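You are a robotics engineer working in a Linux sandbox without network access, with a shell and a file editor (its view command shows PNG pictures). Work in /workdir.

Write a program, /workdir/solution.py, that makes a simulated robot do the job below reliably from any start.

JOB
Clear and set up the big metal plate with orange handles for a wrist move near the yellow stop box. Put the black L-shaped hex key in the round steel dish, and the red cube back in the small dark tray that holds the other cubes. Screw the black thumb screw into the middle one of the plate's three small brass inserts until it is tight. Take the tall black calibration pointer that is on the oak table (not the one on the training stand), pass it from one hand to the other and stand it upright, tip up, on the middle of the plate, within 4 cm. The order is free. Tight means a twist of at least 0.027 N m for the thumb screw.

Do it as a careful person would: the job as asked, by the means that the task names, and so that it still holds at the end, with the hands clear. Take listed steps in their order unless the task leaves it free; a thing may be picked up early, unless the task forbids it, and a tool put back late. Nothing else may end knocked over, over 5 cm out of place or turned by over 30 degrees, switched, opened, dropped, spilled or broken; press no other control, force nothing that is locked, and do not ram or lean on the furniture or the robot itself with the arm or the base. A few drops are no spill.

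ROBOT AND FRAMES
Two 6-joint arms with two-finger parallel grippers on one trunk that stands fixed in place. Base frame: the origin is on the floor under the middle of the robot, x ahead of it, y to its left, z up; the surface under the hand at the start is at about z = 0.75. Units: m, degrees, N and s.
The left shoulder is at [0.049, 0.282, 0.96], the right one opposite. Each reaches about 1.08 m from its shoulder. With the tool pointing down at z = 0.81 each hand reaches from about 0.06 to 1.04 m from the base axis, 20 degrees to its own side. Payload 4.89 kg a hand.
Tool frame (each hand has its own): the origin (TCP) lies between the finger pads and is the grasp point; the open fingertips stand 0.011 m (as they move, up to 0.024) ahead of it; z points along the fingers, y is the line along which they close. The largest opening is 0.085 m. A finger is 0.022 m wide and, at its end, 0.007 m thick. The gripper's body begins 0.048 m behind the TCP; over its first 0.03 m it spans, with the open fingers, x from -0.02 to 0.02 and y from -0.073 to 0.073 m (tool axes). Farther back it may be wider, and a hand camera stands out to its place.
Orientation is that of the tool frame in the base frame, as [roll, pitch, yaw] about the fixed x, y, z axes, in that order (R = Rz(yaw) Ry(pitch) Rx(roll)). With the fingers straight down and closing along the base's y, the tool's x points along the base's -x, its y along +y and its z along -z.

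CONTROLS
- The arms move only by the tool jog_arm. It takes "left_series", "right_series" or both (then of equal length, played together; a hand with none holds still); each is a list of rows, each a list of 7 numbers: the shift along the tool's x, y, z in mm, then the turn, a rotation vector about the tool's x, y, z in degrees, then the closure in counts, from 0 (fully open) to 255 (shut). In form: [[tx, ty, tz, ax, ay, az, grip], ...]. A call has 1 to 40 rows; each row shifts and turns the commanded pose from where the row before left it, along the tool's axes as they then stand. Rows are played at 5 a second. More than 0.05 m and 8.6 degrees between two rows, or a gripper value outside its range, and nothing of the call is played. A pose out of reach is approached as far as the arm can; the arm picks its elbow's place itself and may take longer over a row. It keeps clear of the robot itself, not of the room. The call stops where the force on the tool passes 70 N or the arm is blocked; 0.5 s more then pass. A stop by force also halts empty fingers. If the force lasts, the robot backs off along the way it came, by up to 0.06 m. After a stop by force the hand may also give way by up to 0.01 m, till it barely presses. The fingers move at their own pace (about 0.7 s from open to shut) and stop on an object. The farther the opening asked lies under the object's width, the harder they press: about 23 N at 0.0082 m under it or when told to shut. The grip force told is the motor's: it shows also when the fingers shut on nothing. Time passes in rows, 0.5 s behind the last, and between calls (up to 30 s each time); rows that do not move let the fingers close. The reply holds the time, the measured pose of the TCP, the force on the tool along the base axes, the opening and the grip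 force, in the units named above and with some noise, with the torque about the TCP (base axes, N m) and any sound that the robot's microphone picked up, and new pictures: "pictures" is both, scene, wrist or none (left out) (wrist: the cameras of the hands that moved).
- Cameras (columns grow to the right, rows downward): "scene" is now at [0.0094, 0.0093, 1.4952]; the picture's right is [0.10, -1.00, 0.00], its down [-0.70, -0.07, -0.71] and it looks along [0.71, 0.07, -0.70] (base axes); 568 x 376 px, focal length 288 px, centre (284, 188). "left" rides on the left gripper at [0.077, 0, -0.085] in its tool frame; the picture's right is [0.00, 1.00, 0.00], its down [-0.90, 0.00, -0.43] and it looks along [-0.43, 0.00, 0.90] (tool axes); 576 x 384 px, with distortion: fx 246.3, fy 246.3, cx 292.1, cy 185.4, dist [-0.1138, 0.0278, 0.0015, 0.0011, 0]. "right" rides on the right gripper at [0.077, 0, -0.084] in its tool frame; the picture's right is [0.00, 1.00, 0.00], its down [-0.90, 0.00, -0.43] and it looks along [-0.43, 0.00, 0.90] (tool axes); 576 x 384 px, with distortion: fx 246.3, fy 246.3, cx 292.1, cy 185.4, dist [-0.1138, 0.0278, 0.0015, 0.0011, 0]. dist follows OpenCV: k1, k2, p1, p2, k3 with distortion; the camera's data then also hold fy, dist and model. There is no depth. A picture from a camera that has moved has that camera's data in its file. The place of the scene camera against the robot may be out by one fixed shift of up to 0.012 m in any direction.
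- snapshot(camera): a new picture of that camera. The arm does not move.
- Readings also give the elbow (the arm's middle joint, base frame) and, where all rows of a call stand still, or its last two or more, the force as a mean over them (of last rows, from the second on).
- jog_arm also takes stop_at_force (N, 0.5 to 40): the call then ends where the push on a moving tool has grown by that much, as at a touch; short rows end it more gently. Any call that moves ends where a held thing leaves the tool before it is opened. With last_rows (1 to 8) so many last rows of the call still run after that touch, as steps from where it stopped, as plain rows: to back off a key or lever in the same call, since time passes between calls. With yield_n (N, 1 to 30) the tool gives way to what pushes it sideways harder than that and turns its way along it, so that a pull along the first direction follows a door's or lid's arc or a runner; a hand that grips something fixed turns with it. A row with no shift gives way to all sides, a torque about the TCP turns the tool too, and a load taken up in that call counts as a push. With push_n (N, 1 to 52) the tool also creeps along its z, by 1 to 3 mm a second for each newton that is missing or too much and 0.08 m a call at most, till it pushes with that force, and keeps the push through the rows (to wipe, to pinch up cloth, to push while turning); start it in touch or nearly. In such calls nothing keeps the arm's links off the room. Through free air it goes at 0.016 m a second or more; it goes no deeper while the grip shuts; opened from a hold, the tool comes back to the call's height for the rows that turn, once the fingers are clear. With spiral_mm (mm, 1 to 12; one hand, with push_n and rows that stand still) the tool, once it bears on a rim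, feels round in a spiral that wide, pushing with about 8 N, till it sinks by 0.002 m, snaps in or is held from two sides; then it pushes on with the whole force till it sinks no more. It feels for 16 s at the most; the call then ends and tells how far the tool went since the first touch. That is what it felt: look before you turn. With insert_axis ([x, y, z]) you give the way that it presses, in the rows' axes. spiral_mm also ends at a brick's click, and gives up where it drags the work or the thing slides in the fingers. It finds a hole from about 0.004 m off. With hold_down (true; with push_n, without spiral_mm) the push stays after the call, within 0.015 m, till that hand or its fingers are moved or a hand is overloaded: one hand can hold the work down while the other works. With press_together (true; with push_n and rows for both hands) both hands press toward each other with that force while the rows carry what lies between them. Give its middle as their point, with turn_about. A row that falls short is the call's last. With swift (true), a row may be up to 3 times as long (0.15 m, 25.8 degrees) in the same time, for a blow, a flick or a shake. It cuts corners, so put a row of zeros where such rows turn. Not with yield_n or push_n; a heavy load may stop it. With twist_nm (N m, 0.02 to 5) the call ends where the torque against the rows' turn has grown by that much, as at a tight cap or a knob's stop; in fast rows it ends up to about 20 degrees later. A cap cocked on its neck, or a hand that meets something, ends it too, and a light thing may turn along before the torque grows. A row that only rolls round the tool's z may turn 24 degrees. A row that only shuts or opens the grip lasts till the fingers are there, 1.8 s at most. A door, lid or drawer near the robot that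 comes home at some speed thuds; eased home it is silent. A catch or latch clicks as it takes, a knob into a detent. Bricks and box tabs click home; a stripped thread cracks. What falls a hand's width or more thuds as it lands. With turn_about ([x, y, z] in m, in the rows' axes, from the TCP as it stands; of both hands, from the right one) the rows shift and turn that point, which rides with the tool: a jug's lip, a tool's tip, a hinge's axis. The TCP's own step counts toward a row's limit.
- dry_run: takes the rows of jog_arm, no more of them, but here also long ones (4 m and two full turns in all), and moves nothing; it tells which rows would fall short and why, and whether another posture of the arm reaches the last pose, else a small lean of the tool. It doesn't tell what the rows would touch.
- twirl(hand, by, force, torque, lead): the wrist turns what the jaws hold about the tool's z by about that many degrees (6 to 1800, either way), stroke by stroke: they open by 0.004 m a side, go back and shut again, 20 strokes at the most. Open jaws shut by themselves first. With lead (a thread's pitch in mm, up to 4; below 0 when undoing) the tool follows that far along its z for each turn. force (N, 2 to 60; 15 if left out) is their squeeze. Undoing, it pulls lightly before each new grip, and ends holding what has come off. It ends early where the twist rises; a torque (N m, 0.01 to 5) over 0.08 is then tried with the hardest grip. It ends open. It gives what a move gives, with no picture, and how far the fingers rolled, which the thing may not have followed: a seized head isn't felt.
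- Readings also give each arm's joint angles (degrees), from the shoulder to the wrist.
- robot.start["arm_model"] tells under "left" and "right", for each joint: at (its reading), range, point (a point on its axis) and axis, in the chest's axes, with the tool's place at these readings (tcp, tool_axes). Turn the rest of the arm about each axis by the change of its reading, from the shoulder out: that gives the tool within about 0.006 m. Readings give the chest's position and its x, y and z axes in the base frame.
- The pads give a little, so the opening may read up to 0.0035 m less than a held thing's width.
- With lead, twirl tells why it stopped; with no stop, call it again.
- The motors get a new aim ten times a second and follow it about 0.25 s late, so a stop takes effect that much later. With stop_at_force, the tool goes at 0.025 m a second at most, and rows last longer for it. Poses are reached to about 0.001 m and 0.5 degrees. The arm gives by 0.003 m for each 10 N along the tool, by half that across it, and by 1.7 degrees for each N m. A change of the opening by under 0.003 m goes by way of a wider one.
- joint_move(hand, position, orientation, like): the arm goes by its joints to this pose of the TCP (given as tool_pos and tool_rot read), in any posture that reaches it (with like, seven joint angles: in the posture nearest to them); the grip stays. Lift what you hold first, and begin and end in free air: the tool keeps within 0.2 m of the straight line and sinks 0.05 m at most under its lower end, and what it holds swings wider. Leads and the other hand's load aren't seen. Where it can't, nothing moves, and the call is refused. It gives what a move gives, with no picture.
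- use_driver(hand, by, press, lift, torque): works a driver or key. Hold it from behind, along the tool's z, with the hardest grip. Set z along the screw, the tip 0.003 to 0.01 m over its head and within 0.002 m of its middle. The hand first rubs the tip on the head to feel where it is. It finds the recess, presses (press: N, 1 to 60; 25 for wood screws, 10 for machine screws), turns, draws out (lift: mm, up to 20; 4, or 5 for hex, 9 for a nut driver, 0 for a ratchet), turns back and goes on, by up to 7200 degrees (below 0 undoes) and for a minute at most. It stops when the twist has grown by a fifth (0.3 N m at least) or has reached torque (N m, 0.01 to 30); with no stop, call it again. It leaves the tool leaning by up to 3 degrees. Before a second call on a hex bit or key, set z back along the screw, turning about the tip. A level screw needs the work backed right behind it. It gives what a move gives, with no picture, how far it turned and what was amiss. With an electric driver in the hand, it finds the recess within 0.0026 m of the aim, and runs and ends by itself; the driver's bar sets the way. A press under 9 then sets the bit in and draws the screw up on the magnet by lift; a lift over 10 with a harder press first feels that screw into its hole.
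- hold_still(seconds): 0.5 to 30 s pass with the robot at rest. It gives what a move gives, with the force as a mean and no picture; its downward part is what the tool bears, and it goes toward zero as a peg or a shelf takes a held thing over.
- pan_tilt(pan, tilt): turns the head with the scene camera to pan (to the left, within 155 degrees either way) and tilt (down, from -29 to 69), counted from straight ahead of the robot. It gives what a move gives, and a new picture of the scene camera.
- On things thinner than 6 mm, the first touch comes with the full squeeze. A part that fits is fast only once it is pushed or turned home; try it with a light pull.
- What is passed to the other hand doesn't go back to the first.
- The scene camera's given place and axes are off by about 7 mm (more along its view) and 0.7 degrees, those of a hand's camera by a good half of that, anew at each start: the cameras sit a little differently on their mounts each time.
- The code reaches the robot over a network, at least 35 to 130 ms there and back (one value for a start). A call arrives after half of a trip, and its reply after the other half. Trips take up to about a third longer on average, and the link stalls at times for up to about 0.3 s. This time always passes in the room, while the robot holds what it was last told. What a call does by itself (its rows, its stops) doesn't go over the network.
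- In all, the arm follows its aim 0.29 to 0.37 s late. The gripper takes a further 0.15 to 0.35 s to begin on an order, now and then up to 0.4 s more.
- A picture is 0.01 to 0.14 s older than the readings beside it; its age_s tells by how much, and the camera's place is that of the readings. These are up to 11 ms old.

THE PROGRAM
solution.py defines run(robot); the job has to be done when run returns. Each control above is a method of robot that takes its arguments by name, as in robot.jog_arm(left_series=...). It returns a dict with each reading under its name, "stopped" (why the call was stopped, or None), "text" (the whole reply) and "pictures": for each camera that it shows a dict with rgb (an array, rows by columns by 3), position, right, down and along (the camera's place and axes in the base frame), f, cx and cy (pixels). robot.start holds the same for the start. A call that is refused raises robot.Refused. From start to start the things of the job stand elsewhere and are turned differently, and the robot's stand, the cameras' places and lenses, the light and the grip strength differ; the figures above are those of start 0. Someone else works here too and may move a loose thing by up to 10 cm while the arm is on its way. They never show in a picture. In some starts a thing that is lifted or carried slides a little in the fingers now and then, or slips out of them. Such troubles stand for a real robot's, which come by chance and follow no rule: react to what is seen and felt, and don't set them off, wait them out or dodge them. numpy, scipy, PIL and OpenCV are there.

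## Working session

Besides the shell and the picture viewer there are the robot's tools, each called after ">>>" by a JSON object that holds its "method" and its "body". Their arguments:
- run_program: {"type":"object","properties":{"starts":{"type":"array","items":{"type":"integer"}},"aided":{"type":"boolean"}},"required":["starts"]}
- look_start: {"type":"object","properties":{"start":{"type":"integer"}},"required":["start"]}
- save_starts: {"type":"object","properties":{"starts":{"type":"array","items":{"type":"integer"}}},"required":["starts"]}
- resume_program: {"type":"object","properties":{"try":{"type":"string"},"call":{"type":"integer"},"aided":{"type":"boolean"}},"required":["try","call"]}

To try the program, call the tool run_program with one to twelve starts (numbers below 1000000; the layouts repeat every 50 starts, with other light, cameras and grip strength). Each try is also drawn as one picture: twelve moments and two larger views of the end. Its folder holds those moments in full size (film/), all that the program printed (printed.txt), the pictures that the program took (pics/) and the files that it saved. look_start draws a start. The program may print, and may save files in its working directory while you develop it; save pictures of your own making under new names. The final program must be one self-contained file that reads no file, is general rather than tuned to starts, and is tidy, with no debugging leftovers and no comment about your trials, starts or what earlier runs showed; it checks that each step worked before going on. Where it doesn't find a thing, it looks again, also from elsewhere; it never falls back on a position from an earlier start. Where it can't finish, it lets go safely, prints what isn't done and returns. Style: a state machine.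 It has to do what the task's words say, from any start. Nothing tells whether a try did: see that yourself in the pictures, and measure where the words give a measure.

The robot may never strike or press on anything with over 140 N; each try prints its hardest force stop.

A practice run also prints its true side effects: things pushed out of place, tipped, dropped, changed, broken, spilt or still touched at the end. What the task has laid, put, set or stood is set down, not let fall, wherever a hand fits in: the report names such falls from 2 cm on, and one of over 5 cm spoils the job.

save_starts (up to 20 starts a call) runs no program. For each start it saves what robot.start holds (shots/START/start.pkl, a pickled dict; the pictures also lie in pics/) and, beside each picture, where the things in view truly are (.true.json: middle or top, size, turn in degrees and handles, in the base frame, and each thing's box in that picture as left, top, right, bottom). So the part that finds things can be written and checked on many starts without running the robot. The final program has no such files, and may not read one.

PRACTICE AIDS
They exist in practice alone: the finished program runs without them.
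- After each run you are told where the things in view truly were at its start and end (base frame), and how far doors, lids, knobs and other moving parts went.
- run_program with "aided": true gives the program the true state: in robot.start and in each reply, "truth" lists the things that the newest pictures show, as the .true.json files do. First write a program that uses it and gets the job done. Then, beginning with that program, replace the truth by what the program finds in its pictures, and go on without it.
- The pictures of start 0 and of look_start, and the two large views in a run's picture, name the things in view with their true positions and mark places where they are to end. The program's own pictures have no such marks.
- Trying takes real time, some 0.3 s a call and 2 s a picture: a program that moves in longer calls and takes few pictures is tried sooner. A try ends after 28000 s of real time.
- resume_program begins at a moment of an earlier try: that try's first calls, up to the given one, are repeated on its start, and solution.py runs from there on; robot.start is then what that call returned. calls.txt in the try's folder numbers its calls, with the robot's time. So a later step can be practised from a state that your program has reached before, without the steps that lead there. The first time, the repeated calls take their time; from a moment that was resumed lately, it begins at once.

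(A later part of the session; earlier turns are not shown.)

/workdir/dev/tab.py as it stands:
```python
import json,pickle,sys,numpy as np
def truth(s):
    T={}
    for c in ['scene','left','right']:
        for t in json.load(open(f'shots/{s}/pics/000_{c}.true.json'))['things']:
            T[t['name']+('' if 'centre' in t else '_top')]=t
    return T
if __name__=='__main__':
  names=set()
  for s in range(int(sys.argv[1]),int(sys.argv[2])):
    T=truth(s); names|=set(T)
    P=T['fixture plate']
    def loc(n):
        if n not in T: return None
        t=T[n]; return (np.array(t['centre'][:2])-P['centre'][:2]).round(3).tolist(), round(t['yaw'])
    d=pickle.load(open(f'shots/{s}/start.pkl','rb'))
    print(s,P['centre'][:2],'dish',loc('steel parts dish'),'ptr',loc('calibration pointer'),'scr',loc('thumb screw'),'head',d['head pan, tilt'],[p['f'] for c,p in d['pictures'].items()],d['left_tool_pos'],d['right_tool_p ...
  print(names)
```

```bash
cd /workdir; cat dev/src/e_arm.py dev/src/f_hand.py
```

```text
# ---------------------------------------------------------------------------------------- arms
# A tool pose is (x, y, z, yaw, lean): the fingers close along a level line, and lean from straight
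# down towards the heading `yaw`. At a positive lean the camera is under the hand.

MARGIN = 0.025   # the room that a move keeps wherever it can
HAND_BALLS = np.array([[0, 0, -90, 42], [0, 0, -140, 46], [82, 0, -98, 23], [50, 0, -112, 22],
                       [-40, 0, -92, 24], [-40, 0, -122, 24]]) / 1000   # middle and radius


def tool_frame(pose):
    pose = np.asarray(pose, float)
    return frame(pose[..., :3], pose[..., 3], 180 - pose[..., 4])


def tool_pose(tool):
    lean = np.degrees(np.arctan2(-tool[2, 0], -tool[2, 2]))
    return np.array([*tool[:3, 3], heading(tool[:, 1]) - 90, lean])


def shifted(pose, shift):
    return pose + np.append(shift, [0, 0])


def raised(pose, height):
    return shifted(pose, height * UP)


def backed(pose, distance):
    return shifted(pose, -distance * tool_frame(pose)[:3, 2])


def aimed(point, yaw, lean, offset):
    """The tool pose that has a point at this offset in its own frame."""
    pose = np.array([*point, yaw, lean])
    return shifted(pose, -tool_frame(pose)[:3, :3] @ offset)


def steps(corners, stride, turn=7.5):
    """Poses along straight legs between corners, each within one row of the one before."""
    poses = []
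    for start, end in zip(corners, corners[1:]):
        count = int(np.ceil(max(norm(end[:3] - start[:3]) / stride, norm(end[3:] - start[3:]) / turn)))
        poses += list(np.linspace(start, end, count + 1)[1:])
    return poses or [corners[-1]]


def gaps(points, posts):
    """How far each point is from the nearest post."""
    x, y, z = np.moveaxis(points[..., None].astype(np.float32), -2, 0)
    middle_x, middle_y, cosine, sine, half_x, half_y, top = posts.astype(np.float32).T
    along = np.abs((x - middle_x) * cosine + (y - middle_y) * sine) - half_x
    across = np.abs((y - middle_y) * cosine - (x - middle_x) * sine) - half_y
    return np.maximum(np.maximum(along, across), z - top).min(axis=-1)


def cheapest(options, room_of, purpose, least_room=0.001):
    """The best of some (cost, option) pairs, where lack of room adds to the cost."""
    best, lowest = None, np.inf
    for cost, option in sorted(options, key=lambda pair: pair[0]):
        if cost >= lowest:
            break
        room = room_of(option)
        cost += 10 * (MARGIN - room).clip(0).sum()
        if room.min() >= least_room and cost < lowest:
            best, lowest = option, cost
    if best is None:
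        raise Setback(f"no room {purpose}")
    return best


class Arm:
    """Where an arm's links are for given frames of its tool, with the elbow up."""

    def __init__(self, start, side):
        model = start["arm_model"][side]
        points, axes = np.array(model["point"]), np.array(model["axis"])
        self.sign = 1 if side == "left" else -1
        self.base = points[0] @ np.array(start["chest axes"]) + start["chest position"]
        self.upper, self.fore = norm(np.cross(points[[3, 4]] - points[[1, 3]], axes[1]), axis=1)
        self.offset = abs((points[5] - points[0]) @ axes[1])
        self.wrist = abs((points[6] - points[5]) @ axes[5])
        self.flange = abs((model["tcp"] - points[5]) @ axes[6])

    def solve(self, tools):
        """Gives the slack in the joints (as a length), the tool's roll, its yaw and balls of the arm.

        The yaw is counted so that a turn from one to another stays in the last joint's range.
        """
        fingers, back = tools[:, :3, 2], -tools[:, :3, 0]
        centre = tools[:, :3, 3] - self.flange * fingers
        radius = norm((centre - self.base)[:, :2], axis=1)
        swing = (heading((centre - self.base).T)
                 + self.sign * np.degrees(np.arcsin((self.offset / radius).clip(max=1))))
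        ahead, across = frame(yaw=swing)[:, :3, :2].transpose(2, 0, 1)
        link = np.cross(across, fingers)
        spread = norm(link, axis=1)
        link /= -spread[:, None]
        roll = np.degrees(np.arctan2((np.cross(back, link) * fingers).sum(axis=1),
                                     (back * link).sum(axis=1)))
        inward = -self.sign * self.offset * across
        wrist = centre - self.wrist * link - inward
        span = norm(wrist - self.base, axis=1, keepdims=True)
        along = (span ** 2 + self.upper ** 2 - self.fore ** 2) / (2 * span)
        aside = np.sqrt((self.upper ** 2 - along ** 2).clip(0))
        line = (wrist - self.base) / span
        elbow = self.base + along * line + aside * np.cross(line, across)

        forearm = [elbow + share * (wrist - elbow) for share in np.linspace(1, 0, 6)]
        upper_arm = [self.base + inward + share * (elbow - self.base) for share in (0.4, 0.7, 1)]
        links = np.stack(forearm + upper_arm + [wrist + inward, centre], axis=1)
        hand = carry(tools, HAND_BALLS[:, :3])
        radii = np.append([0.05] * 5 + [0.065] * 4 + [0.055] * 2, HAND_BALLS[:, 3])
        folded = norm(hand[:, :, None] - links[:, None, :5], axis=-1) - HAND_BALLS[:, 3:] - 0.036
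        slack = np.min([2.5 * (self.upper + self.fore - 0.01 - span[:, 0]), span[:, 0] - 0.17,
                        radius - 0.23, 0.0025 * (171 - np.abs(roll)), 0.4 * (spread - 0.52),
                        folded.min(axis=(1, 2))], axis=0)
        return slack, swing + roll, np.concatenate([links, hand], axis=1), radii
# --------------------------------------------------------------------------------------- grips

@dataclass(frozen=True)
class Grip:
    """A way to take hold of a thing; lengths in millimetres."""
    width: float                  # of the thing between the pads
    dip: float                    # of the fingers' lowest corner under the point
    reach: float                  # of leaning fingertips past the point
    point: tuple = (0, 0, 0)      # in the thing's frame
    headings: tuple = tuple(range(0, 360, 20))   # towards which the fingers lean, from the thing's
    leans: tuple = (0,)
    sides: tuple = (1, -1)        # the camera is under the hand (1) or on top of it (-1)
    spare: float = 18             # extra opening on the way in
    release: float = 18           # extra opening on the way out
    slide: float = 8              # how far the thing can slide down and still be held
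    tip: float = 0                # by how much the hand tips back before it sets the thing down
    becomes: str = "upright"      # the stance that the thing then has
    on_ground: bool = False       # the fingertips feel for the ground before they close
    cost: float = 0

    def poses(self, thing_pose):
        """The tool poses that this grip allows."""
        facing = heading(thing_pose[:, 1]) - 90
        point = carry(thing_pose, np.divide(self.point, 1000))
        for turn, lean in itertools.product(self.headings, self.leans):
            sine = np.sin(np.radians(lean))
            tips = point + (self.reach * sine * compass(facing + turn) + (11 * sine - self.dip) * UP) / 1000
            for side in self.sides if lean else [1]:
                yield aimed(tips, facing + turn + 90 * (1 - side), side * lean,
                            finger_reach(self.width / 1000) * UP)


KEY_GRIP = Grip(5.5, dip=2.5, reach=19, headings=(0, 180), leans=(0, 12, 25), spare=16, release=14,
                slide=16, on_ground=True)
KEY_GRIPS = [KEY_GRIP, replace(KEY_GRIP, point=(-35, 0, 0), cost=0.1),
             replace(KEY_GRIP, point=(36, 22, 0), headings=(90, 270), leans=(0, 12, 25, 35), cost=1)]
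KNOB_GRIP = Grip(23.4, dip=8, reach=11, leans=(0, 15, 30))
TWIRLING_GRIP = Grip(23.4, dip=10.5, reach=0, headings=tuple(range(0, 360, 45)))
HIGH_GRIP = Grip(14.4, dip=25, reach=24, point=(0, 0, 100), leans=(42,), sides=(1,), spare=26,
                 release=26, slide=45)
LOW_GRIP = replace(HIGH_GRIP, dip=23, point=(0, 0, 40), leans=(55,), sides=(-1,),
                   headings=tuple(range(0, 360, 10)))
GRIPS = {
    ("hex key", "upright"): KEY_GRIPS,
    ("hex key", "flipped"): [replace(grip, becomes="flipped") for grip in KEY_GRIPS],
    ("red cube", "upright"): [Grip(30, dip=-2.5, reach=11, headings=(0, 90, 180, 270),
                                   leans=(0, 12, 24, 36), release=4.5, slide=11.5)],
    ("thumb screw", "upright"): [KNOB_GRIP],
    ("thumb screw", "lying"): [Grip(23.4, dip=10, reach=3.5, headings=(180,), leans=(35, 45, 55), tip=90)],
    ("thumb screw", "head down"): [Grip(23.4, dip=5, reach=5, leans=(45,), tip=90, becomes="lying")],
    ("pointer", "upright"): [LOW_GRIP, replace(HIGH_GRIP, cost=1)],
    ("pointer", "lying"): [replace(LOW_GRIP, dip=16, reach=12, point=(0, 0, 48), headings=(180,),
                                   leans=(45,), sides=(1, -1), tip=100.5)],
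}


# --------------------------------------------------------------------------------------- hands

FULL_OPENING = 0.085
CRUISE_HEIGHT = 0.185   # of an empty hand over the table: above everything that stands on it
HOVER = 0.11            # from how far back along the fingers a hand comes in
PARKED = np.array([0.38, 0.52, 1.1, 0, 0])
FILLING = np.array([np.kron(np.kron([1 - z, z], [1 - x, x]), [1 - y, y]) for z, x, y in
                    itertools.product(np.linspace(0, 1, 4), (0, 0.5, 1), np.linspace(0, 1, 4))])


class Link:
    """The robot and its latest readings."""

    def __init__(self, robot):
        self.robot, self.readings = robot, dict(robot.start)

    def call(self, control, **arguments):
        try:
            reply = getattr(self.robot, control)(**arguments)
        except self.robot.Refused as refusal:
            raise Setback(f"{control} was refused: {refusal}") from refusal
        self.readings.update(reply)
        return reply


class Hand:
    """One arm with its gripper and camera, and what it holds."""

    def __init__(self, link, scene, side):
        self.link, self.scene, self.side = link, scene, side
        self.arm = Arm(link.readings, side)
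        self.other = None
        self.mount = inverse(self.tool) @ camera_pose(link.readings["pictures"][side])
        self.berth = PARKED * [1, self.arm.sign, 1, 1, 1]
        self.opening = FULL_OPENING
        self.held = self.grip = self.hold = None   # the thing, how it is held, its pose in the tool
        self.carrying_lean = 0                     # the lean at which it can be set down
        self.way_out = None                        # where a straight move leads back into the open
        self.goal, self.shunned = None, []         # where it last went, and where that led to trouble
        self.resume()

    def reading(self, name):
        return self.link.readings[f"{self.side}_{name}"]

    @property
    def tool(self):
        return frame(self.reading("tool_pos"), *self.reading("tool_rot")[::-1])

    @property
    def parked(self):
        return norm(self.pose[:3] - self.berth[:3]) < 0.02

    def resume(self):
        """Carries on from where the tool is, after a call that did not run as commanded."""
        self.aim, self.bias = self.tool, np.zeros(3)
        self.pose = self.unwound(tool_pose(self.aim))

    def unwound(self, pose):
        yaw = self.arm.solve(tool_frame([pose]))[1][0]
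        return np.array([*pose[:3], yaw + wrap(pose[3] - yaw), pose[4]])

    def room(self, poses, posts, opening=None, floor=0.0, other=None):
        """The least gap or slack at each pose. Fingers and load may touch things up to `floor`."""
        tools = tool_frame(poses)
        slack, _, balls, radii = self.arm.solve(tools)
        points = [FILLING @ part for part in finger_parts(opening or self.opening)]
        if self.held:
            points += [carry(self.hold, [*part, part.mean(axis=0)]) for part in self.held.solid]
        points = carry(tools, np.vstack(points))
        room = [slack, (gaps(balls, posts) - radii).min(axis=1),
                gaps(points, posts[posts[:, -1] > floor + 0.002]).min(axis=1)]
        others, sizes = self.other.bulk(self.other.berth if other is None else other)
        for own, own_radii in ((balls, radii), (points[:, ::5], 0)):
            distances = (cdist(own.reshape(-1, 3), others) - sizes).min(axis=1)
            room.append((distances.reshape(len(tools), -1) - own_radii).min(axis=1))
        for place in self.shunned:
            apart = (norm(tools[:, :3, 3] - place[:3, 3], axis=1)
                     + 0.05 * norm(tools[:, :3, :3] - place[:3, :3], axis=(1, 2)))
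            room.append(np.where(apart < 0.015, 0.005, np.inf))
        return np.min(room, axis=0)

    def bulk(self, pose):
        """Middles and radii of balls that take in the arm, the fingers and the load at a pose."""
        tools = tool_frame([pose])
        _, _, balls, radii = self.arm.solve(tools)
        ends = [[0, 0, 0], [0, 0.04, -0.045], [0, -0.04, -0.045]]
        ends += [self.hold[:3, 3]] if self.held else []
        return np.vstack([balls[0], carry(tools[0], ends)]), np.append(radii, [0.04] * len(ends))

    def play(self, poses, rest=1, pictures="none", **options):
        """Runs the tool through these poses. Gives the last reply."""
        closure = int(round(255 * (1 - self.opening / FULL_OPENING)))
        rows = []
        for self.pose in poses:
            target = tool_frame(shifted(self.pose, self.bias))
            change, self.aim = inverse(self.aim) @ target, target
            turn = Rotation.from_matrix(change[:3, :3]).as_rotvec(degrees=True)
            rows.append([*(1000 * change[:3, 3]).tolist(), *turn.tolist(), closure])
        rows += [[0] * 6 + [closure]] * rest
        for first in range(0, len(rows), 40):
            series = {f"{self.side}_series": rows[first:first + 40]}
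            try:
                reply = self.link.call("jog_arm", pictures=pictures, **series, **options)
            except Setback:
                self.resume()
                raise
            if reply["stopped"]:
                break
        missed = inverse(self.aim) @ self.tool
        short = norm(missed[:3, 3]) > 0.01 or np.trace(missed[:3, :3]) < 2.995
        if reply["stopped"] or short or "push_n" in options:
            self.resume()
        self.check_hold()
        if (reply["stopped"] or short) and not options:
            raise Setback(f"the {self.side} hand fell short: {reply['stopped'] or 'out of reach'}")
        return reply

    def move(self, goal):
        self.play(steps([self.pose, self.near(goal)], 0.03))

    def feel(self, goal, stride=0.002, force=3):
        """Moves gently; tells whether it was stopped by a touch."""
        poses = steps([self.pose, self.near(goal)], stride)
        return bool(self.play(poses, stop_at_force=force)["stopped"])

    def near(self, goal):
        return np.array([*goal[:3], self.pose[3] + wrap(goal[3] - self.pose[3]), goal[4]])

    def settle(self):
        """Takes out the arm's small lasting error."""
        for _ in range(3):
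            error = self.pose[:3] - self.tool[:3, 3]
            if not 0.0004 < norm(error) < 0.005:
                break
            self.bias = self.bias + error
            self.play([self.pose])

    def travel(self, goal, opening=None, alone=True):
        """Goes to a pose by the lowest and straightest way that has room."""
        if alone:
            self.other.park()
        self.opening, self.goal = opening or self.opening, goal
        ends = [self.pose, self.unwound(goal)]
        level = min(ends[0][2], ends[1][2]) if self.held else self.scene.table + CRUISE_HEIGHT
        options = []
        for rise, pull in itertools.product(np.arange(0, 0.3, 0.03), (0, 0.06, 0.15, 0.3)):
            bends = []
            for end in ends:
                inward = [0.55, 0.15 * self.arm.sign] - end[:2]
                inward *= min(1.0, pull / (norm(inward) + 1e-9))
                bends.append(shifted(end, [*inward, max(0.0, level + rise - end[2])]))
            for cost, turning in ((0, []), (0.02, [np.append(bends[0][:3], bends[1][3:])]),
                                  (0.02, [np.append(bends[1][:3], bends[0][3:])])):
                options.append((rise + pull / 2 + cost, [ends[0], bends[0], *turning, bends[1], ends[1]]))
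        posts = self.scene.posts([self.held])

        def room_of(corners):
            return self.room(steps(corners, 0.03), posts, other=self.other.pose)

        least = min(0.004, room_of([ends[0]] * 2)[0] - 0.001, room_of([ends[1]] * 2)[0] - 0.001)
        corners = cheapest(options, room_of, f"for the {self.side} arm to travel", least)
        self.bias = np.zeros(3)
        self.play(steps(corners, 0.03 if self.held else 0.043), rest=2)

    def park(self):
        if not self.parked:
            self.withdraw()
            self.travel(self.berth, alone=False)
            self.goal = None

    def withdraw(self):
        """Goes back into the open the way it came."""
        way_out, self.way_out = self.way_out, None
        if way_out is not None:
            self.move(way_out)

    def view(self):
        picture = self.play([], pictures="wrist")["pictures"][self.side]
        covers = finger_parts(self.reading("gripper_width")) + [PALM]
        covers += [carry(self.hold, part) for part in self.held.solid] if self.held else []
        return View(picture, self.tool @ self.mount, [carry(self.tool, part) for part in covers])

    def open_to(self, opening):
        self.opening = opening
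        self.play([])

    def take(self, thing, grip, pose):
        """Closes on a thing that has this pose, gently at first."""
        self.hold = inverse(self.tool) @ pose
        self.hold[1, 3] -= carry(self.hold, np.divide(grip.point, 1000))[1]
        for opening in (grip.width + 3, grip.width - 1.5, 0):
            self.open_to(opening / 1000)
        if not self.feels(grip):
            self.open_to((grip.width + grip.spare) / 1000)
            raise Setback(f"the {self.side} hand missed the {thing.name}")
        self.held, self.grip = thing, grip

    def feels(self, grip):
        return -min(4.5, grip.width / 2) < 1000 * self.reading("gripper_width") - grip.width < 4

    def check_hold(self):
        if self.held:
            self.held.pose = self.tool @ self.hold
            if not self.feels(self.grip):
                thing, self.held = self.held, None
                thing.pose = frame(self.scene.ground(thing.position)[0]) @ thing.resting(thing.stance)
                self.link.call("hold_still", seconds=2)
                raise Setback(f"the {thing.name} slipped out of the {self.side} hand")

    def let_go(self, distance=HOVER):
        """Opens, and leaves backwards along the fingers."""
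        self.held = None
        self.open_to((self.grip.width + self.grip.release) / 1000)
        self.way_out = backed(self.pose, distance)
        self.play(steps([self.pose, backed(self.pose, 0.03)], 0.01), rest=0)
        self.withdraw()

    def resting(self, spot, yaw):
        """The tool pose at which the load rests on a spot."""
        pose = np.array([0, 0, 0, yaw, self.carrying_lean])
        placed = tool_frame(pose) @ self.hold
        lowest = carry(placed, np.vstack(self.held.solid))[:, 2].min()
        return shifted(pose, spot - [*carry(placed, self.held.middle)[:2], lowest])
```

```bash
cd /workdir; cat dev/src/g_job.py
```

```text
# ------------------------------------------------------------------------------------- looking

CLOSE, WIDE = 0.19, 0.28   # distances from which a hand looks at things
INSERT_VIEWS = [(0, 0, 0.14), (-90, 0, 0.14), (-150, -20, 0.16), (-90, 25, 0.16), (0, 30, 0.15),
                (90, 0, 0.14)]   # yaw (of the left hand), lean, distance


class Lookout:
    """Finds things: from afar with the head's camera, and from close by with a hand's."""

    def __init__(self, link, scene, hands):
        self.link, self.scene, self.hands = link, scene, hands
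        self.head_correction = np.eye(4)

    def head_view(self, pan=0, tilt=50):
        for hand in self.hands:
            hand.park()
        picture = self.link.call("pan_tilt", pan=pan, tilt=tilt)["pictures"]["scene"]
        return View(picture, self.head_correction @ camera_pose(picture))

    def hand_view(self, point, distance):
        """Looks at a point from as nearly straight above as a hand can."""
        options = []
        for hand in [hand for hand in self.hands if hand.held] or self.hands:
            outward = heading(point - hand.arm.base)
            for turn, lean in itertools.product(range(-135, 136, 45), (0, 15, 30, 45, -15, -30, -45)):
                offset = [0.045, 0, distance / np.cos(np.radians(lean))]
                pose = hand.unwound(aimed(point, outward + turn, lean, offset))
                cost = 0.004 * abs(lean) + 0.0003 * abs(pose[3] - hand.pose[3]) + 0.1 * hand.parked
                options.append((cost + 0.1 * norm(point - hand.arm.base), (hand, pose)))
        posts = self.scene.posts([hand.held for hand in self.hands])
        hand, pose = cheapest(options, lambda option: option[0].room([option[1]], posts), "to look")
        hand.travel(pose, None if hand.held else FULL_OPENING)
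        return hand.view()

    def sight_inserts(self, hand):
        """Sightings of the plate's brass rings from several sides."""
        plate, sightings = self.scene.plate, []
        for yaw, lean, distance in INSERT_VIEWS:
            pose = aimed(self.scene.insert, yaw * hand.arm.sign, lean, [0.01, 0, distance])
            if hand.room([pose], self.scene.posts())[0] < 0.005:
                continue
            hand.travel(pose, FULL_OPENING)
            view = hand.view()
            if not sightings:
                middle = find_insert_row(view, plate.pose)
                if middle is None:
                    continue
                plate.pose = frame(middle - self.scene.insert) @ plate.pose
            for number in (-1, 0, 1):
                pixel = find_ring(view, self.scene.insert + number * INSERT_SPACING * plate.pose[:3, 1])
                if pixel is not None:
                    sightings.append((hand.side, view, number, pixel))
        return sightings

    def calibrate(self):
        """Fixes the plate's pose and the cameras' errors by the row of inserts."""
        plate, rough = self.scene.plate, self.scene.plate.pose
        sightings = [sighting for hand in self.hands for sighting in self.sight_inserts(hand)]
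        sides = [hand.side for hand in self.hands]
        if min(sum(sighting[0] == side for sighting in sightings) for side in sides) < 6:
            raise Setback("too few sightings of the inserts")
        corrections, middle, yaw, errors = adjust(sightings, sides, self.scene.insert, heading(rough[:, 0]))
        if np.percentile(errors, 70) > 1.2:
            raise Setback("the sightings of the inserts disagree")
        for hand in self.hands:
            hand.mount = hand.mount @ corrections[hand.side]
        plate.pose = frame(middle, yaw) @ frame(-INSERT_ROW)
        self.head_correction = plate.pose @ inverse(rough)

    def leads(self, thing):
        """Yields whenever there is a new idea of where a thing is, searching ever more widely."""
        scene = self.scene
        if thing.pose is not None:
            last = scene.ground(thing.position)[0]
            yield
            thing.pose = None
            if scene.spot(self.hand_view(last, WIDE), thing, last, 0.3):
                yield
        thing.pose = None
        if scene.spot(self.head_view(), thing, scene.plate.position, 0.8):
            yield
        for row, x in enumerate((-0.56, -0.34, -0.12, 0.1)):
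            for y in (-0.45, -0.2, 0.05, 0.3)[::(-1) ** row]:
                thing.pose = None
                spot = scene.ground(carry(scene.plate.pose, [x, y, 0]))[0]
                try:
                    view = self.hand_view(spot, WIDE - 0.04)
                except Setback:
                    continue
                if scene.spot(view, thing, spot, 0.22):
                    yield

    def locate(self, thing):
        """Finds a thing and confirms it in the middle of a close view, which is returned."""
        for _ in self.leads(thing):
            for _ in range(2):
                centre = np.vstack(thing.parts()).mean(axis=0)
                before, view = thing.position, self.hand_view(centre, CLOSE)
                if not self.scene.spot(view, thing, before, 0.13):
                    break
                if norm((thing.position - before)[:2]) < 0.035:
                    return view
        thing.pose = None
        raise Setback(f"the {thing.name} is nowhere to be seen")


# ------------------------------------------------------------------------------- state machine

APART = 0.14            # from how far back one hand comes up to the other
LIFT = 0.055            # how high a thing is taken up before it is carried off
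ALL_YAWS = range(0, 360, 20)
TRAY_SLOTS = grid((-0.0215, 0.0215), (-0.0405, 0, 0.0405))
THREAD_PITCH = 0.7      # mm
TWIRL_TORQUE, FINAL_TORQUE = 0.06, 0.08   # N m
MOST_TRIES = 14         # picks and setbacks for one thing

State = enum.Enum("State", "SURVEY CALIBRATE MAP CHOOSE FIND PICK HAND_OVER PLACE SEAT TIGHTEN "
                           "SET_ASIDE RECOVER FINISH DONE")


class Job:
    """Each state is the method of its name, which returns the next state."""

    def __init__(self, robot):
        self.link, self.scene = Link(robot), Scene()
        self.hands = left, right = [Hand(self.link, self.scene, side) for side in ("left", "right")]
        left.other, right.other = right, left
        self.lookout = Lookout(self.link, self.scene, self.hands)
        scene = self.scene
        self.homes = {scene.key: scene.dish, scene.cube: scene.tray}
        self.todo = [scene.key, scene.cube, scene.pointer, scene.screw]
        self.to_check = [scene.key, scene.cube, scene.pointer]
        self.tries = dict.fromkeys(scene.things, 0)
        self.thing, self.hand = scene.plate, left
        self.overview = None      # the head's first view
        self.receiver = None      # the hand that the pointer has been passed to
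        self.set_down = set()     # things last left at their goal by a hand
        self.slots = []           # (how taken it looks, place in the tray's frame)
        self.taken_slots = []     # places in the tray where the cube did not go down

    def run(self):
        state = State.SURVEY
        while state is not State.DONE:
            try:
                state = getattr(self, state.name.lower())()
            except Setback as setback:
                print(f"{state.name}: {setback}")
                self.tries[self.thing] += 1
                state = State.RECOVER

    # The states.

    def survey(self):
        """Finds the plate with the head's camera."""
        for pan, tilt in ((0, 50), (0, 38), (20, 45), (-20, 45))[self.tries[self.thing]:]:
            self.overview = self.lookout.head_view(pan, tilt)
            if self.scene.spot(self.overview, self.scene.plate, 0.75 * compass(pan), 0.7):
                return State.CALIBRATE
        return State.FINISH

    def calibrate(self):
        self.lookout.calibrate()
        return State.MAP

    def map(self):
        """Finds all loose things, so that every move can keep clear of them."""
        scene, view = self.scene, self.overview
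        view.stand_at(self.lookout.head_correction @ view.pose)
        for thing in (scene.tray, scene.pointer, scene.dish, scene.cube, scene.screw, scene.key):
            scene.spot(view, thing, scene.plate.position, 0.8)
        for self.thing in (scene.pointer, scene.dish, scene.tray, scene.screw, scene.cube, scene.key):
            try:
                self.lookout.locate(self.thing)
            except Setback as setback:
                print(f"MAP: {setback}")
        return State.CHOOSE

    def choose(self):
        """Takes up the next thing; one that keeps failing waits till the others are done."""
        hopeful = [thing for thing in self.todo if self.tries[thing] < MOST_TRIES]
        if not hopeful and self.to_check:
            hopeful = [thing for thing in self.to_check if thing not in self.todo]
            self.todo, self.to_check = self.todo + hopeful, []
        if not hopeful:
            return State.FINISH
        self.thing = min(hopeful, key=lambda thing: self.tries[thing] // 5)
        return State.FIND

    def find(self):
        """Looks where the thing is now, which also checks the step before."""
        thing = self.thing
        self.locate_home()
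        self.lookout.locate(thing)
        if not self.at_goal():
            self.set_down.discard(thing)
        elif thing is self.scene.screw:
            return State.TIGHTEN
        elif thing in self.set_down or self.tries[thing] >= MOST_TRIES - 2:
            self.todo.remove(thing)
            return State.CHOOSE
        return State.PICK if self.tries[thing] < MOST_TRIES else State.CHOOSE

    def pick(self):
        thing = self.thing
        self.tries[thing] += 1
        hands, grips = self.hands, GRIPS[thing.name, thing.stance]
        if thing is self.scene.pointer and self.receiver:
            hands, grips = [self.receiver], [HIGH_GRIP] if thing.stance == "upright" else grips
        grip = self.approach(hands, grips)
        hand = self.hand
        hand.take(thing, grip, thing.pose)
        hand.carrying_lean = hand.pose[4] - grip.tip * np.sign(hand.pose[4])
        hand.way_out = raised(hand.pose, LIFT)
        hand.play(steps([hand.pose, raised(hand.pose, 0.015)], 0.005), rest=0)
        hand.withdraw()
        return self.onward()

    def hand_over(self):
        """The other hand takes the pointer higher up, from the far side, in mid-air."""
        scene, giver, taker, pointer = self.scene, self.hand, self.hand.other, self.thing
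        side = np.sign(giver.carrying_lean)
        grip = replace(HIGH_GRIP, point=np.add(giver.grip.point, (0, 0, 60)))
        opening, posts = (grip.width + grip.spare) / 1000, scene.posts([pointer])
        spots = scene.ground(grid(np.arange(0.4, 0.85, 0.08), np.arange(-0.24, 0.25, 0.08)))
        options = [(height + 0.3 * norm(spot[:2] - giver.pose[:2]) + 0.0005 * abs(turn),
                    raised(giver.resting(spot, turn - 90 * giver.arm.sign * side), height))
                   for spot in spots for turn in range(-60, 61, 20) for height in (0.05, 0.09, 0.14)]

        def taking(giving):
            point = carry(tool_frame(giving) @ giver.hold, grip.point / 1000)
            return aimed(point, giving[3] + 90 * (1 + side), grip.leans[0], np.zeros(3))

        def room_of(giving):
            pose, left_off = taking(giving), backed(giving, APART)
            return np.concatenate([giver.room([giving, left_off], posts),
                                   taker.room([pose], posts, opening, other=left_off),
                                   taker.room([backed(pose, APART)], posts, opening, other=giving)])

        giver.travel(cheapest(options, room_of, "to pass the pointer"))
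        giver.settle()
        pose = taking(giver.pose)
        taker.travel(backed(pose, APART), opening, alone=False)
        taker.way_out = taker.pose
        taker.move(backed(pose, 0.07))
        taker.settle()
        if taker.feel(pose, stride=0.005, force=4):
            raise Setback("the second hand met something")
        taker.take(pointer, grip, pointer.pose)
        taker.carrying_lean, taker.way_out, self.hand = pose[4], None, taker
        giver.let_go(APART)
        taker.check_hold()
        self.receiver = taker
        giver.park()
        return State.PLACE

    def place(self):
        """Sets the key, the cube or the pointer down at its goal."""
        scene, hand, thing = self.scene, self.hand, self.thing
        if thing is scene.cube:
            square = heading(scene.tray.pose[:, 0]) + hand.pose[3] - heading(thing.pose[:, 0])
            options = [(cost + 3 * sum(norm(spot - taken) < 0.02 for taken in self.taken_slots), hand.resting(spot, square + turn))
                       for cost, slot in self.slots for spot in [carry(scene.tray.pose, [*slot, TRAY_FLOOR])]
                       for turn in range(0, 360, 90)]
        else:
            goal = scene.dish if thing is scene.key else scene.plate
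            options = [(0, hand.resting(scene.ground(goal.position)[0], yaw)) for yaw in ALL_YAWS]
        pose = self.plan_landing(options)
        if pose is None:
            return State.SET_ASIDE
        if self.lower(pose, self.homes.get(thing)) * 1000 > hand.grip.slide:
            self.taken_slots.append(scene.ground(thing.position)[0])
            raise Setback(f"the {thing.name} came down on something")
        self.set_down.add(thing)
        self.release()
        return State.FIND

    def seat(self):
        """Stands the screw in the mouth of the middle insert."""
        hand = self.hand
        pose = self.plan_landing([(0, hand.resting(self.scene.insert, yaw)) for yaw in ALL_YAWS])
        if pose is None:
            return State.SET_ASIDE
        if self.lower(pose, stride=0.001) * 1000 > hand.grip.slide + 3:
            raise Setback("something lies on the insert")
        hand.play([], rest=3, push_n=5, spiral_mm=4, insert_axis=(-hand.tool[2, :3]).tolist())
        seated, places = raised(hand.pose, -0.001), []
        for turn in (0, 180, 90, 270):
            hand.play([shifted(seated, 0.0015 * compass(turn))], rest=3)
            places.append(hand.tool[:2, 3])
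        hand.move(raised(seated, 0.0007))
        if np.ptp(places, axis=0).max() > 0.0012:
            raise Setback("the screw's tip has not found the hole")
        self.release()
        return State.TIGHTEN

    def tighten(self):
        """Turns the screw till it is tight, and feels that its knob is all the way down."""
        scene, screw = self.scene, self.thing
        screw.stance, screw.pose = "upright", frame(scene.insert) @ screw.resting("upright")
        self.approach(self.hands, [TWIRLING_GRIP], fixed=True)
        hand = self.hand
        ready = hand.pose
        for number in range(9):
            stopped = self.link.call("twirl", hand=hand.side, by=1500, lead=THREAD_PITCH, torque=TWIRL_TORQUE)["stopped"]
            hand.resume()
            hand.open_to(0.04)
            ready[2] = max(hand.pose[2], ready[2] - 0.003, scene.insert[2] + 0.029)
            hand.play(steps([hand.pose, ready], 0.03), rest=2)
            hand.settle()
            if number == 0 and self.comes_loose():
                return State.SEAT
            if stopped and self.resists_turning() and self.knob_height(ready) < SCREWED_IN_HEIGHT + 0.0025:
                self.todo.remove(screw)
                hand.withdraw()
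                return State.CHOOSE
        raise Setback("the screw does not get tight")

    def set_aside(self):
        """Sets the thing down on a free spot, to be taken again in another way or left there."""
        hand = self.hand
        spots = carry(self.scene.plate.pose, np.pad(grid(np.arange(-0.55, 0.1, 0.07), np.arange(-0.3, 0.35, 0.07)), ((0, 0), (0, 1))))
        spots = [spot for spot in self.scene.ground(spots) if self.scene.is_free(spot, self.thing)]
        options = [(0.2 * norm(spot[:2] - hand.pose[:2]) + 0.5 * norm(spot[:2] - [0.6, 0]), hand.resting(spot, yaw))
                   for spot in spots for yaw in range(0, 360, 45)]
        pose = self.plan_landing(options)
        if pose is None:
            raise Setback(f"no room to set the {self.thing.name} down")
        self.lower(pose)
        self.release()
        return State.FIND

    def recover(self):
        """Gets the hands into the open, and goes on with what they hold or starts the step anew."""
        for hand in sorted(self.hands, key=lambda hand: hand is self.hand):
            hand.shunned += [] if hand.goal is None else [tool_frame(hand.goal)]
            hand.withdraw()
        if self.thing is self.scene.plate:
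            return State.SURVEY if self.tries[self.thing] < 4 else State.FINISH
        if not self.hand.held:
            return State.CHOOSE
        if self.tries[self.thing] > MOST_TRIES + 3:
            return State.FINISH
        if self.tries[self.thing] > MOST_TRIES:
            return State.SET_ASIDE
        self.locate_home()
        return self.onward()

    def finish(self):
        """Leaves the hands empty and clear, and tells what is not done."""
        for hand in sorted(self.hands, key=lambda hand: not hand.held):
            try:
                if hand.held:
                    hand.feel(raised(hand.pose, self.scene.table - hand.pose[2]))
                    hand.let_go()
                hand.park()
            except Setback as setback:
                print(f"FINISH: {setback}")
        print("Not done: " + ", ".join(thing.name for thing in self.todo) if self.todo else "All done.")
        return State.DONE

    # Steps that the states share.

    def onward(self):
        """The state that follows for the thing in the hand."""
        if self.thing is self.scene.screw:
            return State.SEAT if self.hand.grip.becomes == "upright" else State.SET_ASIDE
        if self.thing is self.scene.pointer and not self.receiver:
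            return State.HAND_OVER if self.hand.grip.point[2] < 60 else State.SET_ASIDE
        return State.PLACE

    def at_goal(self):
        scene, thing = self.scene, self.thing
        if thing is scene.key:
            return scene.within(scene.dish, np.vstack(thing.parts()), DISH_RADIUS).all()
        if thing is scene.cube:
            return scene.within(scene.tray, thing.position, TRAY_INNER_HALF - 0.011)[0]
        if thing is scene.pointer:
            return self.receiver and thing.stance == "upright" and scene.within(scene.plate, thing.position, 0.03)[0]
        return thing.stance == "upright" and norm((thing.position - scene.insert)[:2]) < 0.004

    def locate_home(self):
        """Finds the dish or tray that the thing goes into, and sees which slots look free."""
        home = self.homes.get(self.thing)
        if home:
            view = self.lookout.locate(home)
            if home is self.scene.tray:
                tops = carry(home.pose, np.pad(TRAY_SLOTS, ((0, 0), (0, 1)), constant_values=TRAY_FLOOR + CUBE_SIDE))
                self.slots = [(2 * colourfulness(view, top) + 0.5 * (slot[1] == 0), slot) for top, slot in zip(tops, TRAY_SLOTS)]

    def approach(self, hands, grips, fixed=False):
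        """Brings the best placed hand's fingers round the thing, watching that it stays put."""
        scene, thing = self.scene, self.thing
        options = [(grip.cost + 0.003 * abs(pose[4]) * (len(grip.leans) > 1) + 0.05 * hand.parked
                    + 0.5 * norm(pose[:2] - hand.arm.base[:2]) + 0.0005 * abs(wrap(pose[3] - heading(pose[:2] - hand.arm.base[:2]))),
                    (hand, grip, pose))
                   for hand in hands for grip in grips for pose in grip.poses(thing.pose)]
        posts, floor = scene.posts([thing]), scene.ground(thing.position)[0, 2]

        def room_of(option):
            hand, grip, pose = option
            poses = [backed(pose, distance) for distance in (0, 0.025, 0.06, HOVER)] + [raised(pose, LIFT)]
            return hand.room(poses, posts, (grip.width + grip.spare) / 1000, floor)

        hand, grip, pose = cheapest(options, room_of, f"to take the {thing.name}")
        self.hand, planned = hand, thing.pose
        relation = inverse(planned) @ tool_frame(pose)

        def watched():
            if not scene.track(hand.view(), thing):
                raise Setback(f"the {thing.name} is no longer where it was")
            if fixed:
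                thing.pose = planned
            return tool_pose(thing.pose @ relation)

        hand.travel(backed(pose, HOVER), (grip.width + grip.spare) / 1000)
        hand.way_out = hand.pose
        hand.move(backed(watched(), 0.045))
        hand.settle()
        pose = watched()
        if hand.feel(backed(pose, 0.005 * grip.on_ground), stride=0.004):
            raise Setback(f"the fingers met something on the way to the {thing.name}")
        pose = watched()
        if grip.on_ground:
            if not hand.feel(raised(pose, -0.008)):
                raise Setback(f"no ground under the {thing.name}")
            hand.move(raised(hand.pose, -0.001))
        else:
            hand.move(np.append(pose[:2], hand.pose[2:]))
            hand.settle()
        return grip

    def plan_landing(self, options):
        """The best of some (cost, tool pose) pairs for setting the load down, or None."""
        scene, hand = self.scene, self.hand
        posts = scene.posts([self.thing, scene.tray] if self.thing is scene.cube else [self.thing])
        opening = (hand.grip.width + hand.grip.release) / 1000

        def room_of(pose):
            floor = scene.ground(carry(tool_frame(pose) @ hand.hold, self.thing.middle))[0, 2]
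            poses = [pose, raised(pose, 0.025), raised(pose, LIFT), backed(pose, 0.05), backed(pose, HOVER)]
            return hand.room(poses, posts, opening, floor)

        options = [(cost + 0.0006 * abs(hand.unwound(pose)[3] - hand.pose[3]), pose) for cost, pose in options]
        try:
            return cheapest(options, room_of, "")
        except Setback:
            return None

    def lower(self, pose, home=None, stride=0.002):
        """Carries the load over a pose and lowers it till it touches; gives how far above that is."""
        hand = self.hand
        hand.travel(raised(pose, LIFT))
        hand.way_out = hand.pose
        for height in (0.018, -0.008):
            if home:
                before = home.pose
                if not self.scene.track(hand.view(), home):
                    raise Setback(f"the {home.name} is no longer where it was")
                pose = tool_pose(home.pose @ inverse(before) @ tool_frame(pose))
                hand.move(np.array([*pose[:2], hand.pose[2], *pose[3:]]))
            hand.settle()
            if hand.feel(raised(pose, height), stride if height < 0 else 0.003):
                return hand.pose[2] - pose[2]
        raise Setback(f"the {self.thing.name} found no ground")

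    def release(self):
        self.thing.stance = self.hand.grip.becomes
        self.hand.let_go()

    def comes_loose(self):
        """Pulls lightly at the screw. If its thread has not caught, the hand is left holding it."""
        hand, start = self.hand, self.hand.pose
        hand.take(self.thing, TWIRLING_GRIP, self.thing.pose)
        hand.carrying_lean = 0
        if not hand.feel(raised(start, 0.006), stride=0.001, force=4):
            hand.withdraw()
            return True
        hand.held = None
        hand.open_to(0.04)
        hand.move(start)
        hand.settle()
        return False

    def resists_turning(self):
        """Gives the screw a last firm turn; tells whether the twist rose to the final torque."""
        hand, start = self.hand, self.hand.pose
        hand.open_to(0)
        turned = start - [0, 0, 0, 40, 0]
        stopped = hand.play(steps([start, turned], 0.03, turn=1.2), twist_nm=FINAL_TORQUE)["stopped"]
        hand.open_to(0.04)
        hand.move(start)
        return bool(stopped)

    def knob_height(self, ready):
        """Touches the top of the knob with shut fingers, and comes back."""
        hand = self.hand
        above = np.array([*ready[:2], self.scene.insert[2] + 0.036 + finger_reach(0), *ready[3:]])
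        hand.move(above)
        hand.open_to(0)
        hand.feel(raised(above, -0.02), stride=0.001)
        height = hand.tool[2, 3] - finger_reach(0) - self.scene.insert[2]
        hand.move(above)
        hand.open_to(0.04)
        hand.move(ready)
        return height


def run(robot):
    Job(robot).run()
```

```bash
cd /workdir; cat dev/mock.py; cat dev/t1.py; cat dev/logview.py; cat dev/mosaic.py; cat dev/vt.py
```

```text
import pickle,json,sys,time,glob,collections
exec('\n'.join(open(f).read() for f in sorted(glob.glob('/workdir/dev/src/[a-z]_*.py'))))
from tab import truth
import os; os.chdir('/workdir')
np.set_printoptions(precision=3,suppress=True,linewidth=170)
NAMES={'plate':'fixture plate','dish':'steel parts dish','tray':'cube tray','hex key':'hex key','red cube':'red practice cube','thumb screw':'thumb screw','pointer':'calibration pointer'}
class Mock:
    class Refused(Exception): pass
    def __init__(s,n,seed,move,drop):
        s.start=pickle.load(open(f'shots/{n}/start.pkl','rb')); s.W=W=Scene(); T=truth(n); s.rng=np.random.default_rng(seed); s.move,s.drop=move,drop
        P=np.array([*T['fixture plate']['centre'][:2],.75]); W.plate.pose=frame(P)
        def put(t,xy,yaw): t.pose=frame(W.ground(np.array(xy))[0],yaw)@t.resting('upright')
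        put(W.key,P[:2]+[-.052,-.16],-90); put(W.cube,P[:2]+[-.057,0],0); put(W.screw,P[:2]+[-.457,.03],0)
        put(W.pointer,T.get('calibration pointer',{'centre':P+[-.53,-.22,0]})['centre'][:2],20); put(W.tray,P[:2]+[-.345,.195],0); put(W.dish,T.get('steel parts dish',{'centre':P+[-.43,-.33,0]})['centre'][:2],0)
        s.T={h:frame(s.start[h+'_tool_pos'],*s.start[h+'_tool_rot'][::-1]) for h in('left','right')}; s.w={h:.085 for h in s.T}; s.held={h:None for h in s.T}; s.t=0; s.calls=s.pics=0; s.turns=0; s.log=[]
    def reply(s,stopped=None,pics=()):
        r={'stopped':stopped,'pictures':{p:s.start['pictures'][p] for p in pics}}; s.calls+=1; s.pics+=len(pics); s.t+=0.6
        for h,T in s.T.items():
            r[h+'_tool_pos']=T[:3,3].copy(); r[h+'_tool_rot']=Rotation.from_matrix(T[:3,:3]).as_euler('xyz',degrees=True); r[h+'_gripper_width']=s.w[h]
        return r
    def scatter(s,t,radius,stance,turn):
        for _ in range(200):
            p=s.W.ground(t.position+s.rng.uniform(0.3,1)*radius*compass(s.rng.uniform(0,360)))[0]
            pose=frame(p,s.rng.uniform(0,360) if turn else heading(t.pose[:,0]))@t.resting(stance); pts=carry(pose,np.vstack(t.solid)); posts=s.W.posts([t])
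            if gaps(pts,posts[posts[:,-1]>p[2]+.002]).min()>0.008 and np.ptp(s.W.ground(pts)[:,2])==0 and s.W.in_work_area(pts).all(): t.pose,t.stance=pose,stance; return
            radius*=1.01
    def rest(s,t):
        up=t.pose[2,:3]; t.stance=max(t.stances,key=lambda k:t.resting(k)[2,:3]@up)
    def jog_arm(s,pictures=None,stop_at_force=None,twist_nm=None,left_series=None,right_series=None,**kw):
        h='left' if left_series else 'right'; rows=left_series or right_series; assert 1<=len(rows)<=40
        if twist_nm: return s.reply('twist')
        for r in rows:
            assert norm(r[:3])<=50 and norm(r[3:6])<=8.6,r
            D=np.eye(4); D[:3,3]=np.array(r[:3])/1000; D[:3,:3]=Rotation.from_rotvec(r[3:6],degrees=True).as_matrix(); old=s.T[h]; s.T[h]=T=old@D; s.t+=.2
            w=.085*(1-r[6]/255); H=s.held[h]
            if H and w>H[2]+.002:
                s.held[h]=None; s.rest(H[0]); H=None
            if not H:
                for t,wd in ((s.W.key,.0055),(s.W.cube,.03),(s.W.screw,.0234),(s.W.pointer,.0144)):
                    pts=np.vstack([np.linspace(p[:len(p)//2].mean(0),p[len(p)//2:].mean(0),25) for p in (t.seen if t is not s.W.pointer else [t.seen[1][:40]])]); q=carry(inverse(T)@t.pose,pts)
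                    if w<wd<=s.w[h] and ((abs(q[:,0])<.016)&(abs(q[:,1])<.008)&(q[:,2]<.0305)&(q[:,2]>-.02)).any(): H=s.held[h]=(t,inverse(T)@t.pose,wd)
            s.w[h]=max(w,H[2]) if H else w
            if H and H[0] is s.W.screw and s.turns and stop_at_force and T[2,3]>old[2,3]: s.T[h]=old; return s.reply('force')
            pts=np.vstack(H[0].solid)@H[1][:3,:3].T+H[1][:3,3] if H else np.vstack(finger_parts(s.w[h])); pts=carry(T,pts)
            depth=(s.W.ground(pts)[:,2]-pts[:,2]).max()
            if s.turns and s.w[h]<.01 and norm((T[:3,3]-s.W.insert)[:2])<.01: depth+=.022
            if stop_at_force and depth>0 and T[2,3]<old[2,3]:
                T[2,3]+=depth
                if H: H[0].pose=T@H[1]
                return s.reply('force')
            if depth>.002 and not(H and H[0] is s.W.key and 0): s.log.append(f'GROUND {depth:.3f}')
            if H: H[0].pose=T@H[1]
            if H and not s.held['left' if h=='right' else 'right'] and norm(r[:3])>8 and s.rng.random()<s.drop:
                s.held[h]=None; s.w[h]=0; s.scatter(H[0],.08,s.rng.choice(list(H[0].stances)),True); s.log.append(f'drop {H[0].name} {H[0].stance} {H[0].position}'); return s.reply('left the tool')
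        r=s.reply(pics=[h] if pictures=='wrist' else [])
        if len(rows)==4 and s.held[h] and s.held[h][0] is s.W.screw and norm(rows[0][:3])<3.1: r[h+'_tool_pos'][:2]=s.spot
        elif 'push_n' in kw: s.spot=s.T[h][:2,3].copy()
        return r
    def pan_tilt(s,**k): return s.reply(pics=['scene'])
    def hold_still(s,seconds): s.t+=seconds; return s.reply()
    def twirl(s,**k): s.turns+=1; s.t+=60; return s.reply('twist' if s.turns>3 else None)
def trial(n,seed=0,move=0,drop=0,verbose=False):
    M=Mock(n,seed,move,drop); true={t.name:t for t in M.W.things}
    if move:
        for t in (M.W.key,M.W.cube,M.W.screw,M.W.pointer): M.scatter(t,.1,'upright',seed%2)
    def spot(self,view,t,near,radius):
        if norm((true[t.name].position-near)[:2])>radius: return False
        t.pose,t.stance=true[t.name].pose.copy(),true[t.name].stance; return True
    Scene.spot=spot; Scene.track=lambda self,view,t: spot(self,view,t,t.position,.01)
    globals()['View']=lambda *a:type('V',(),{'pose':np.eye(4),'stand_at':lambda *a:0})(); globals()['colourfulness']=lambda v,top:0.0 if carry(inverse(true['tray'].pose),top)[:2]@[1,-1]<-.05 else .6
    def cal(self):
        for hand in self.hands:
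            k=0
            for yaw,lean,d in INSERT_VIEWS:
                pose=aimed(self.scene.insert,yaw*hand.arm.sign,lean,[0.01,0,d])
                if hand.room([pose],self.scene.posts())[0]>=.005: hand.travel(pose); k+=1
            if k<5: M.log.append(f'cal {hand.side} {k}')
    Lookout.calibrate=cal
    J=Job(M); globals()['print']=lambda *a:M.log.append(' '.join(map(str,a)))
    take=Hand.take; let=Hand.let_go
    def tk(self,t,g,p): M.log.append(f'{self.side[0]}:{t.name[-5:]} {self.pose[3]:.0f}/{self.pose[4]:.0f}'+('*' if g.cost else '')); return take(self,t,g,p)
    def lg(self,*a): M.log.append(f'>{self.pose[3]:.0f}/{self.pose[4]:.0f}'); return let(self,*a)
    Hand.take,Hand.let_go=tk,lg; t0=time.time()
    try: J.run()
    finally: Hand.take,Hand.let_go=take,let; del globals()['print']; print(n,seed,f't={M.t:.0f} calls={M.calls} pics={M.pics} cpu={time.time()-t0:.0f}',' | '.join(M.log))
if __name__=='__main__':
    a=sys.argv
    for n in range(int(a[1]),int(a[2])): trial(n%20,n,int(a[3]),float(a[4]))
from mock import *
import mock,builtins
ch=cheapest
def c2(options,room_of,purpose,least=0.001):
    try: return ch(options,room_of,purpose,least)
    except Setback:
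        if 'travel' not in purpose: raise
        R=sorted([(room_of(o).min(),c,o) for c,o in options],key=lambda x:-x[0]); builtins.print('least',least)
        for r,c,o in R[:2]: builtins.print(r,c,np.array(o),(room_of(o)*1000).round())
        J=sys._getframe(1).f_locals['self']; builtins.print([(t.name,t.position) for t in J.scene.things])
        sys.exit()
mock.cheapest=c2
n=int(sys.argv[1]); trial(n%20,n,1,float(sys.argv[2]))
import pickle,sys,cv2,numpy as np
from mosaic import mosaic
def show(run,tags,cols=3,scale=1):
    log=pickle.load(open(f'/workdir/runs/{run}/log.pkl','rb')); ims=[]
    for i,(tag,cam,c,st) in enumerate(log):
        if tags is None or tag in tags or str(i) in tags:
            im=c['rgb'][...,::-1].copy(); cv2.putText(im,f'{i} {tag}',(5,15),0,0.5,(0,255,0),1); ims.append(im)
    mosaic(ims,'/workdir/dev/m.png',cols,scale)
if __name__=='__main__': show(sys.argv[1],sys.argv[4:] or None,int(sys.argv[2]),float(sys.argv[3]))
import sys, cv2, numpy as np
def mosaic(paths, out, cols=3, scale=1.0):
    ims=[cv2.imread(p) if isinstance(p,str) else p for p in paths]
    ims=[cv2.resize(i,None,fx=scale,fy=scale,interpolation=cv2.INTER_CUBIC) if scale!=1 else i for i in ims]
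    h=max(i.shape[0] for i in ims); w=max(i.shape[1] for i in ims)
    rows=(len(ims)+cols-1)//cols
    M=np.zeros((rows*h,cols*w,3),np.uint8)
    for k,i in enumerate(ims):
        r,c=divmod(k,cols); M[r*h:r*h+i.shape[0],c*w:c*w+i.shape[1]]=i
    cv2.imwrite(out,M)
if __name__=='__main__':
    mosaic(sys.argv[4:],sys.argv[1],int(sys.argv[2]),float(sys.argv[3]))
import pickle,glob,time,sys
exec(''.join(open(f'/workdir/dev/src/{n}.py').read() for n in ('a_geometry','b_shapes','c_vision','d_scene')))
from mosaic import mosaic
NAMES={'plate':'fixture plate','dish':'steel parts dish','tray':'cube tray','hex key':'hex key','red cube':'red practice cube','thumb screw':'thumb screw','pointer':'calibration pointer'}
def toolof(st,h): r=st[h+'_tool_rot']; return frame(st[h+'_tool_pos'],r[2],r[1],r[0])
def mkview(entry,mount=None):
    tag,cam,c,st=entry
    if cam=='scene': return View(c,camera_pose(c))
    cov=[carry(toolof(st,cam),p) for p in finger_parts(st[cam+'_gripper_width'])+[PALM]]
    return View(c,camera_pose(c) if mount is None else toolof(st,cam)@mount,cov)
def draw(view,parts,col=(0,255,0),im=None):
    if im is None: im=np.ascontiguousarray(view.rgb[...,::-1].clip(0,255).astype(np.uint8))
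    for p in parts: cv2.polylines(im,[cv2.convexHull(np.round(view.project(p)*16).astype(np.int32))],True,col,1,cv2.LINE_AA,4)
    return im
def true(st,name):
    for t in st.get('truth',[]):
        if t['name']==name and 'centre' in t: return t
def calib(L,verbose=False):
    P=true(L[0][3],'fixture plate')['centre']; plate=frame([P[0]+.012,P[1]-.015,.75],1.0)
    S=[];row=None;n=0;M={}
    for e in L:
        if e[0]!='cal': continue
        M.setdefault(e[1],inverse(toolof(e[3],e[1]))@camera_pose(e[2])); v=mkview(e,M[e[1]]); n+=3
        if row is None: row=find_insert_row(v,plate)
        if row is None: print('no row'); continue
        for k in (-1,0,1):
            px=find_ring(v,row+k*INSERT_SPACING*plate[:3,1])
            if px is not None: S.append((e[1],v,k,px))
    m,mid,yaw,err=adjust(S,['left','right'],row,1.0)
    if verbose: print(len(S),'/',n,'mid err',((mid-[P[0]-.178,P[1]-.063,.782])*1000).round(2),'yaw',round(yaw,2),'px',np.median(err).round(2),err.max().round(2),[(x[:3,3]*1000).round(1).tolist() for x in m.values()])
    return {h:M[h]@m[h] for h in m},frame([P[0],P[1],.75])

def centre(t):
    pts=np.vstack(t.solid) if t.name not in('plate','dish') else np.array([[0,0,0.]])
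    return carry(t.pose,(pts.min(0)+pts.max(0))/2)
```

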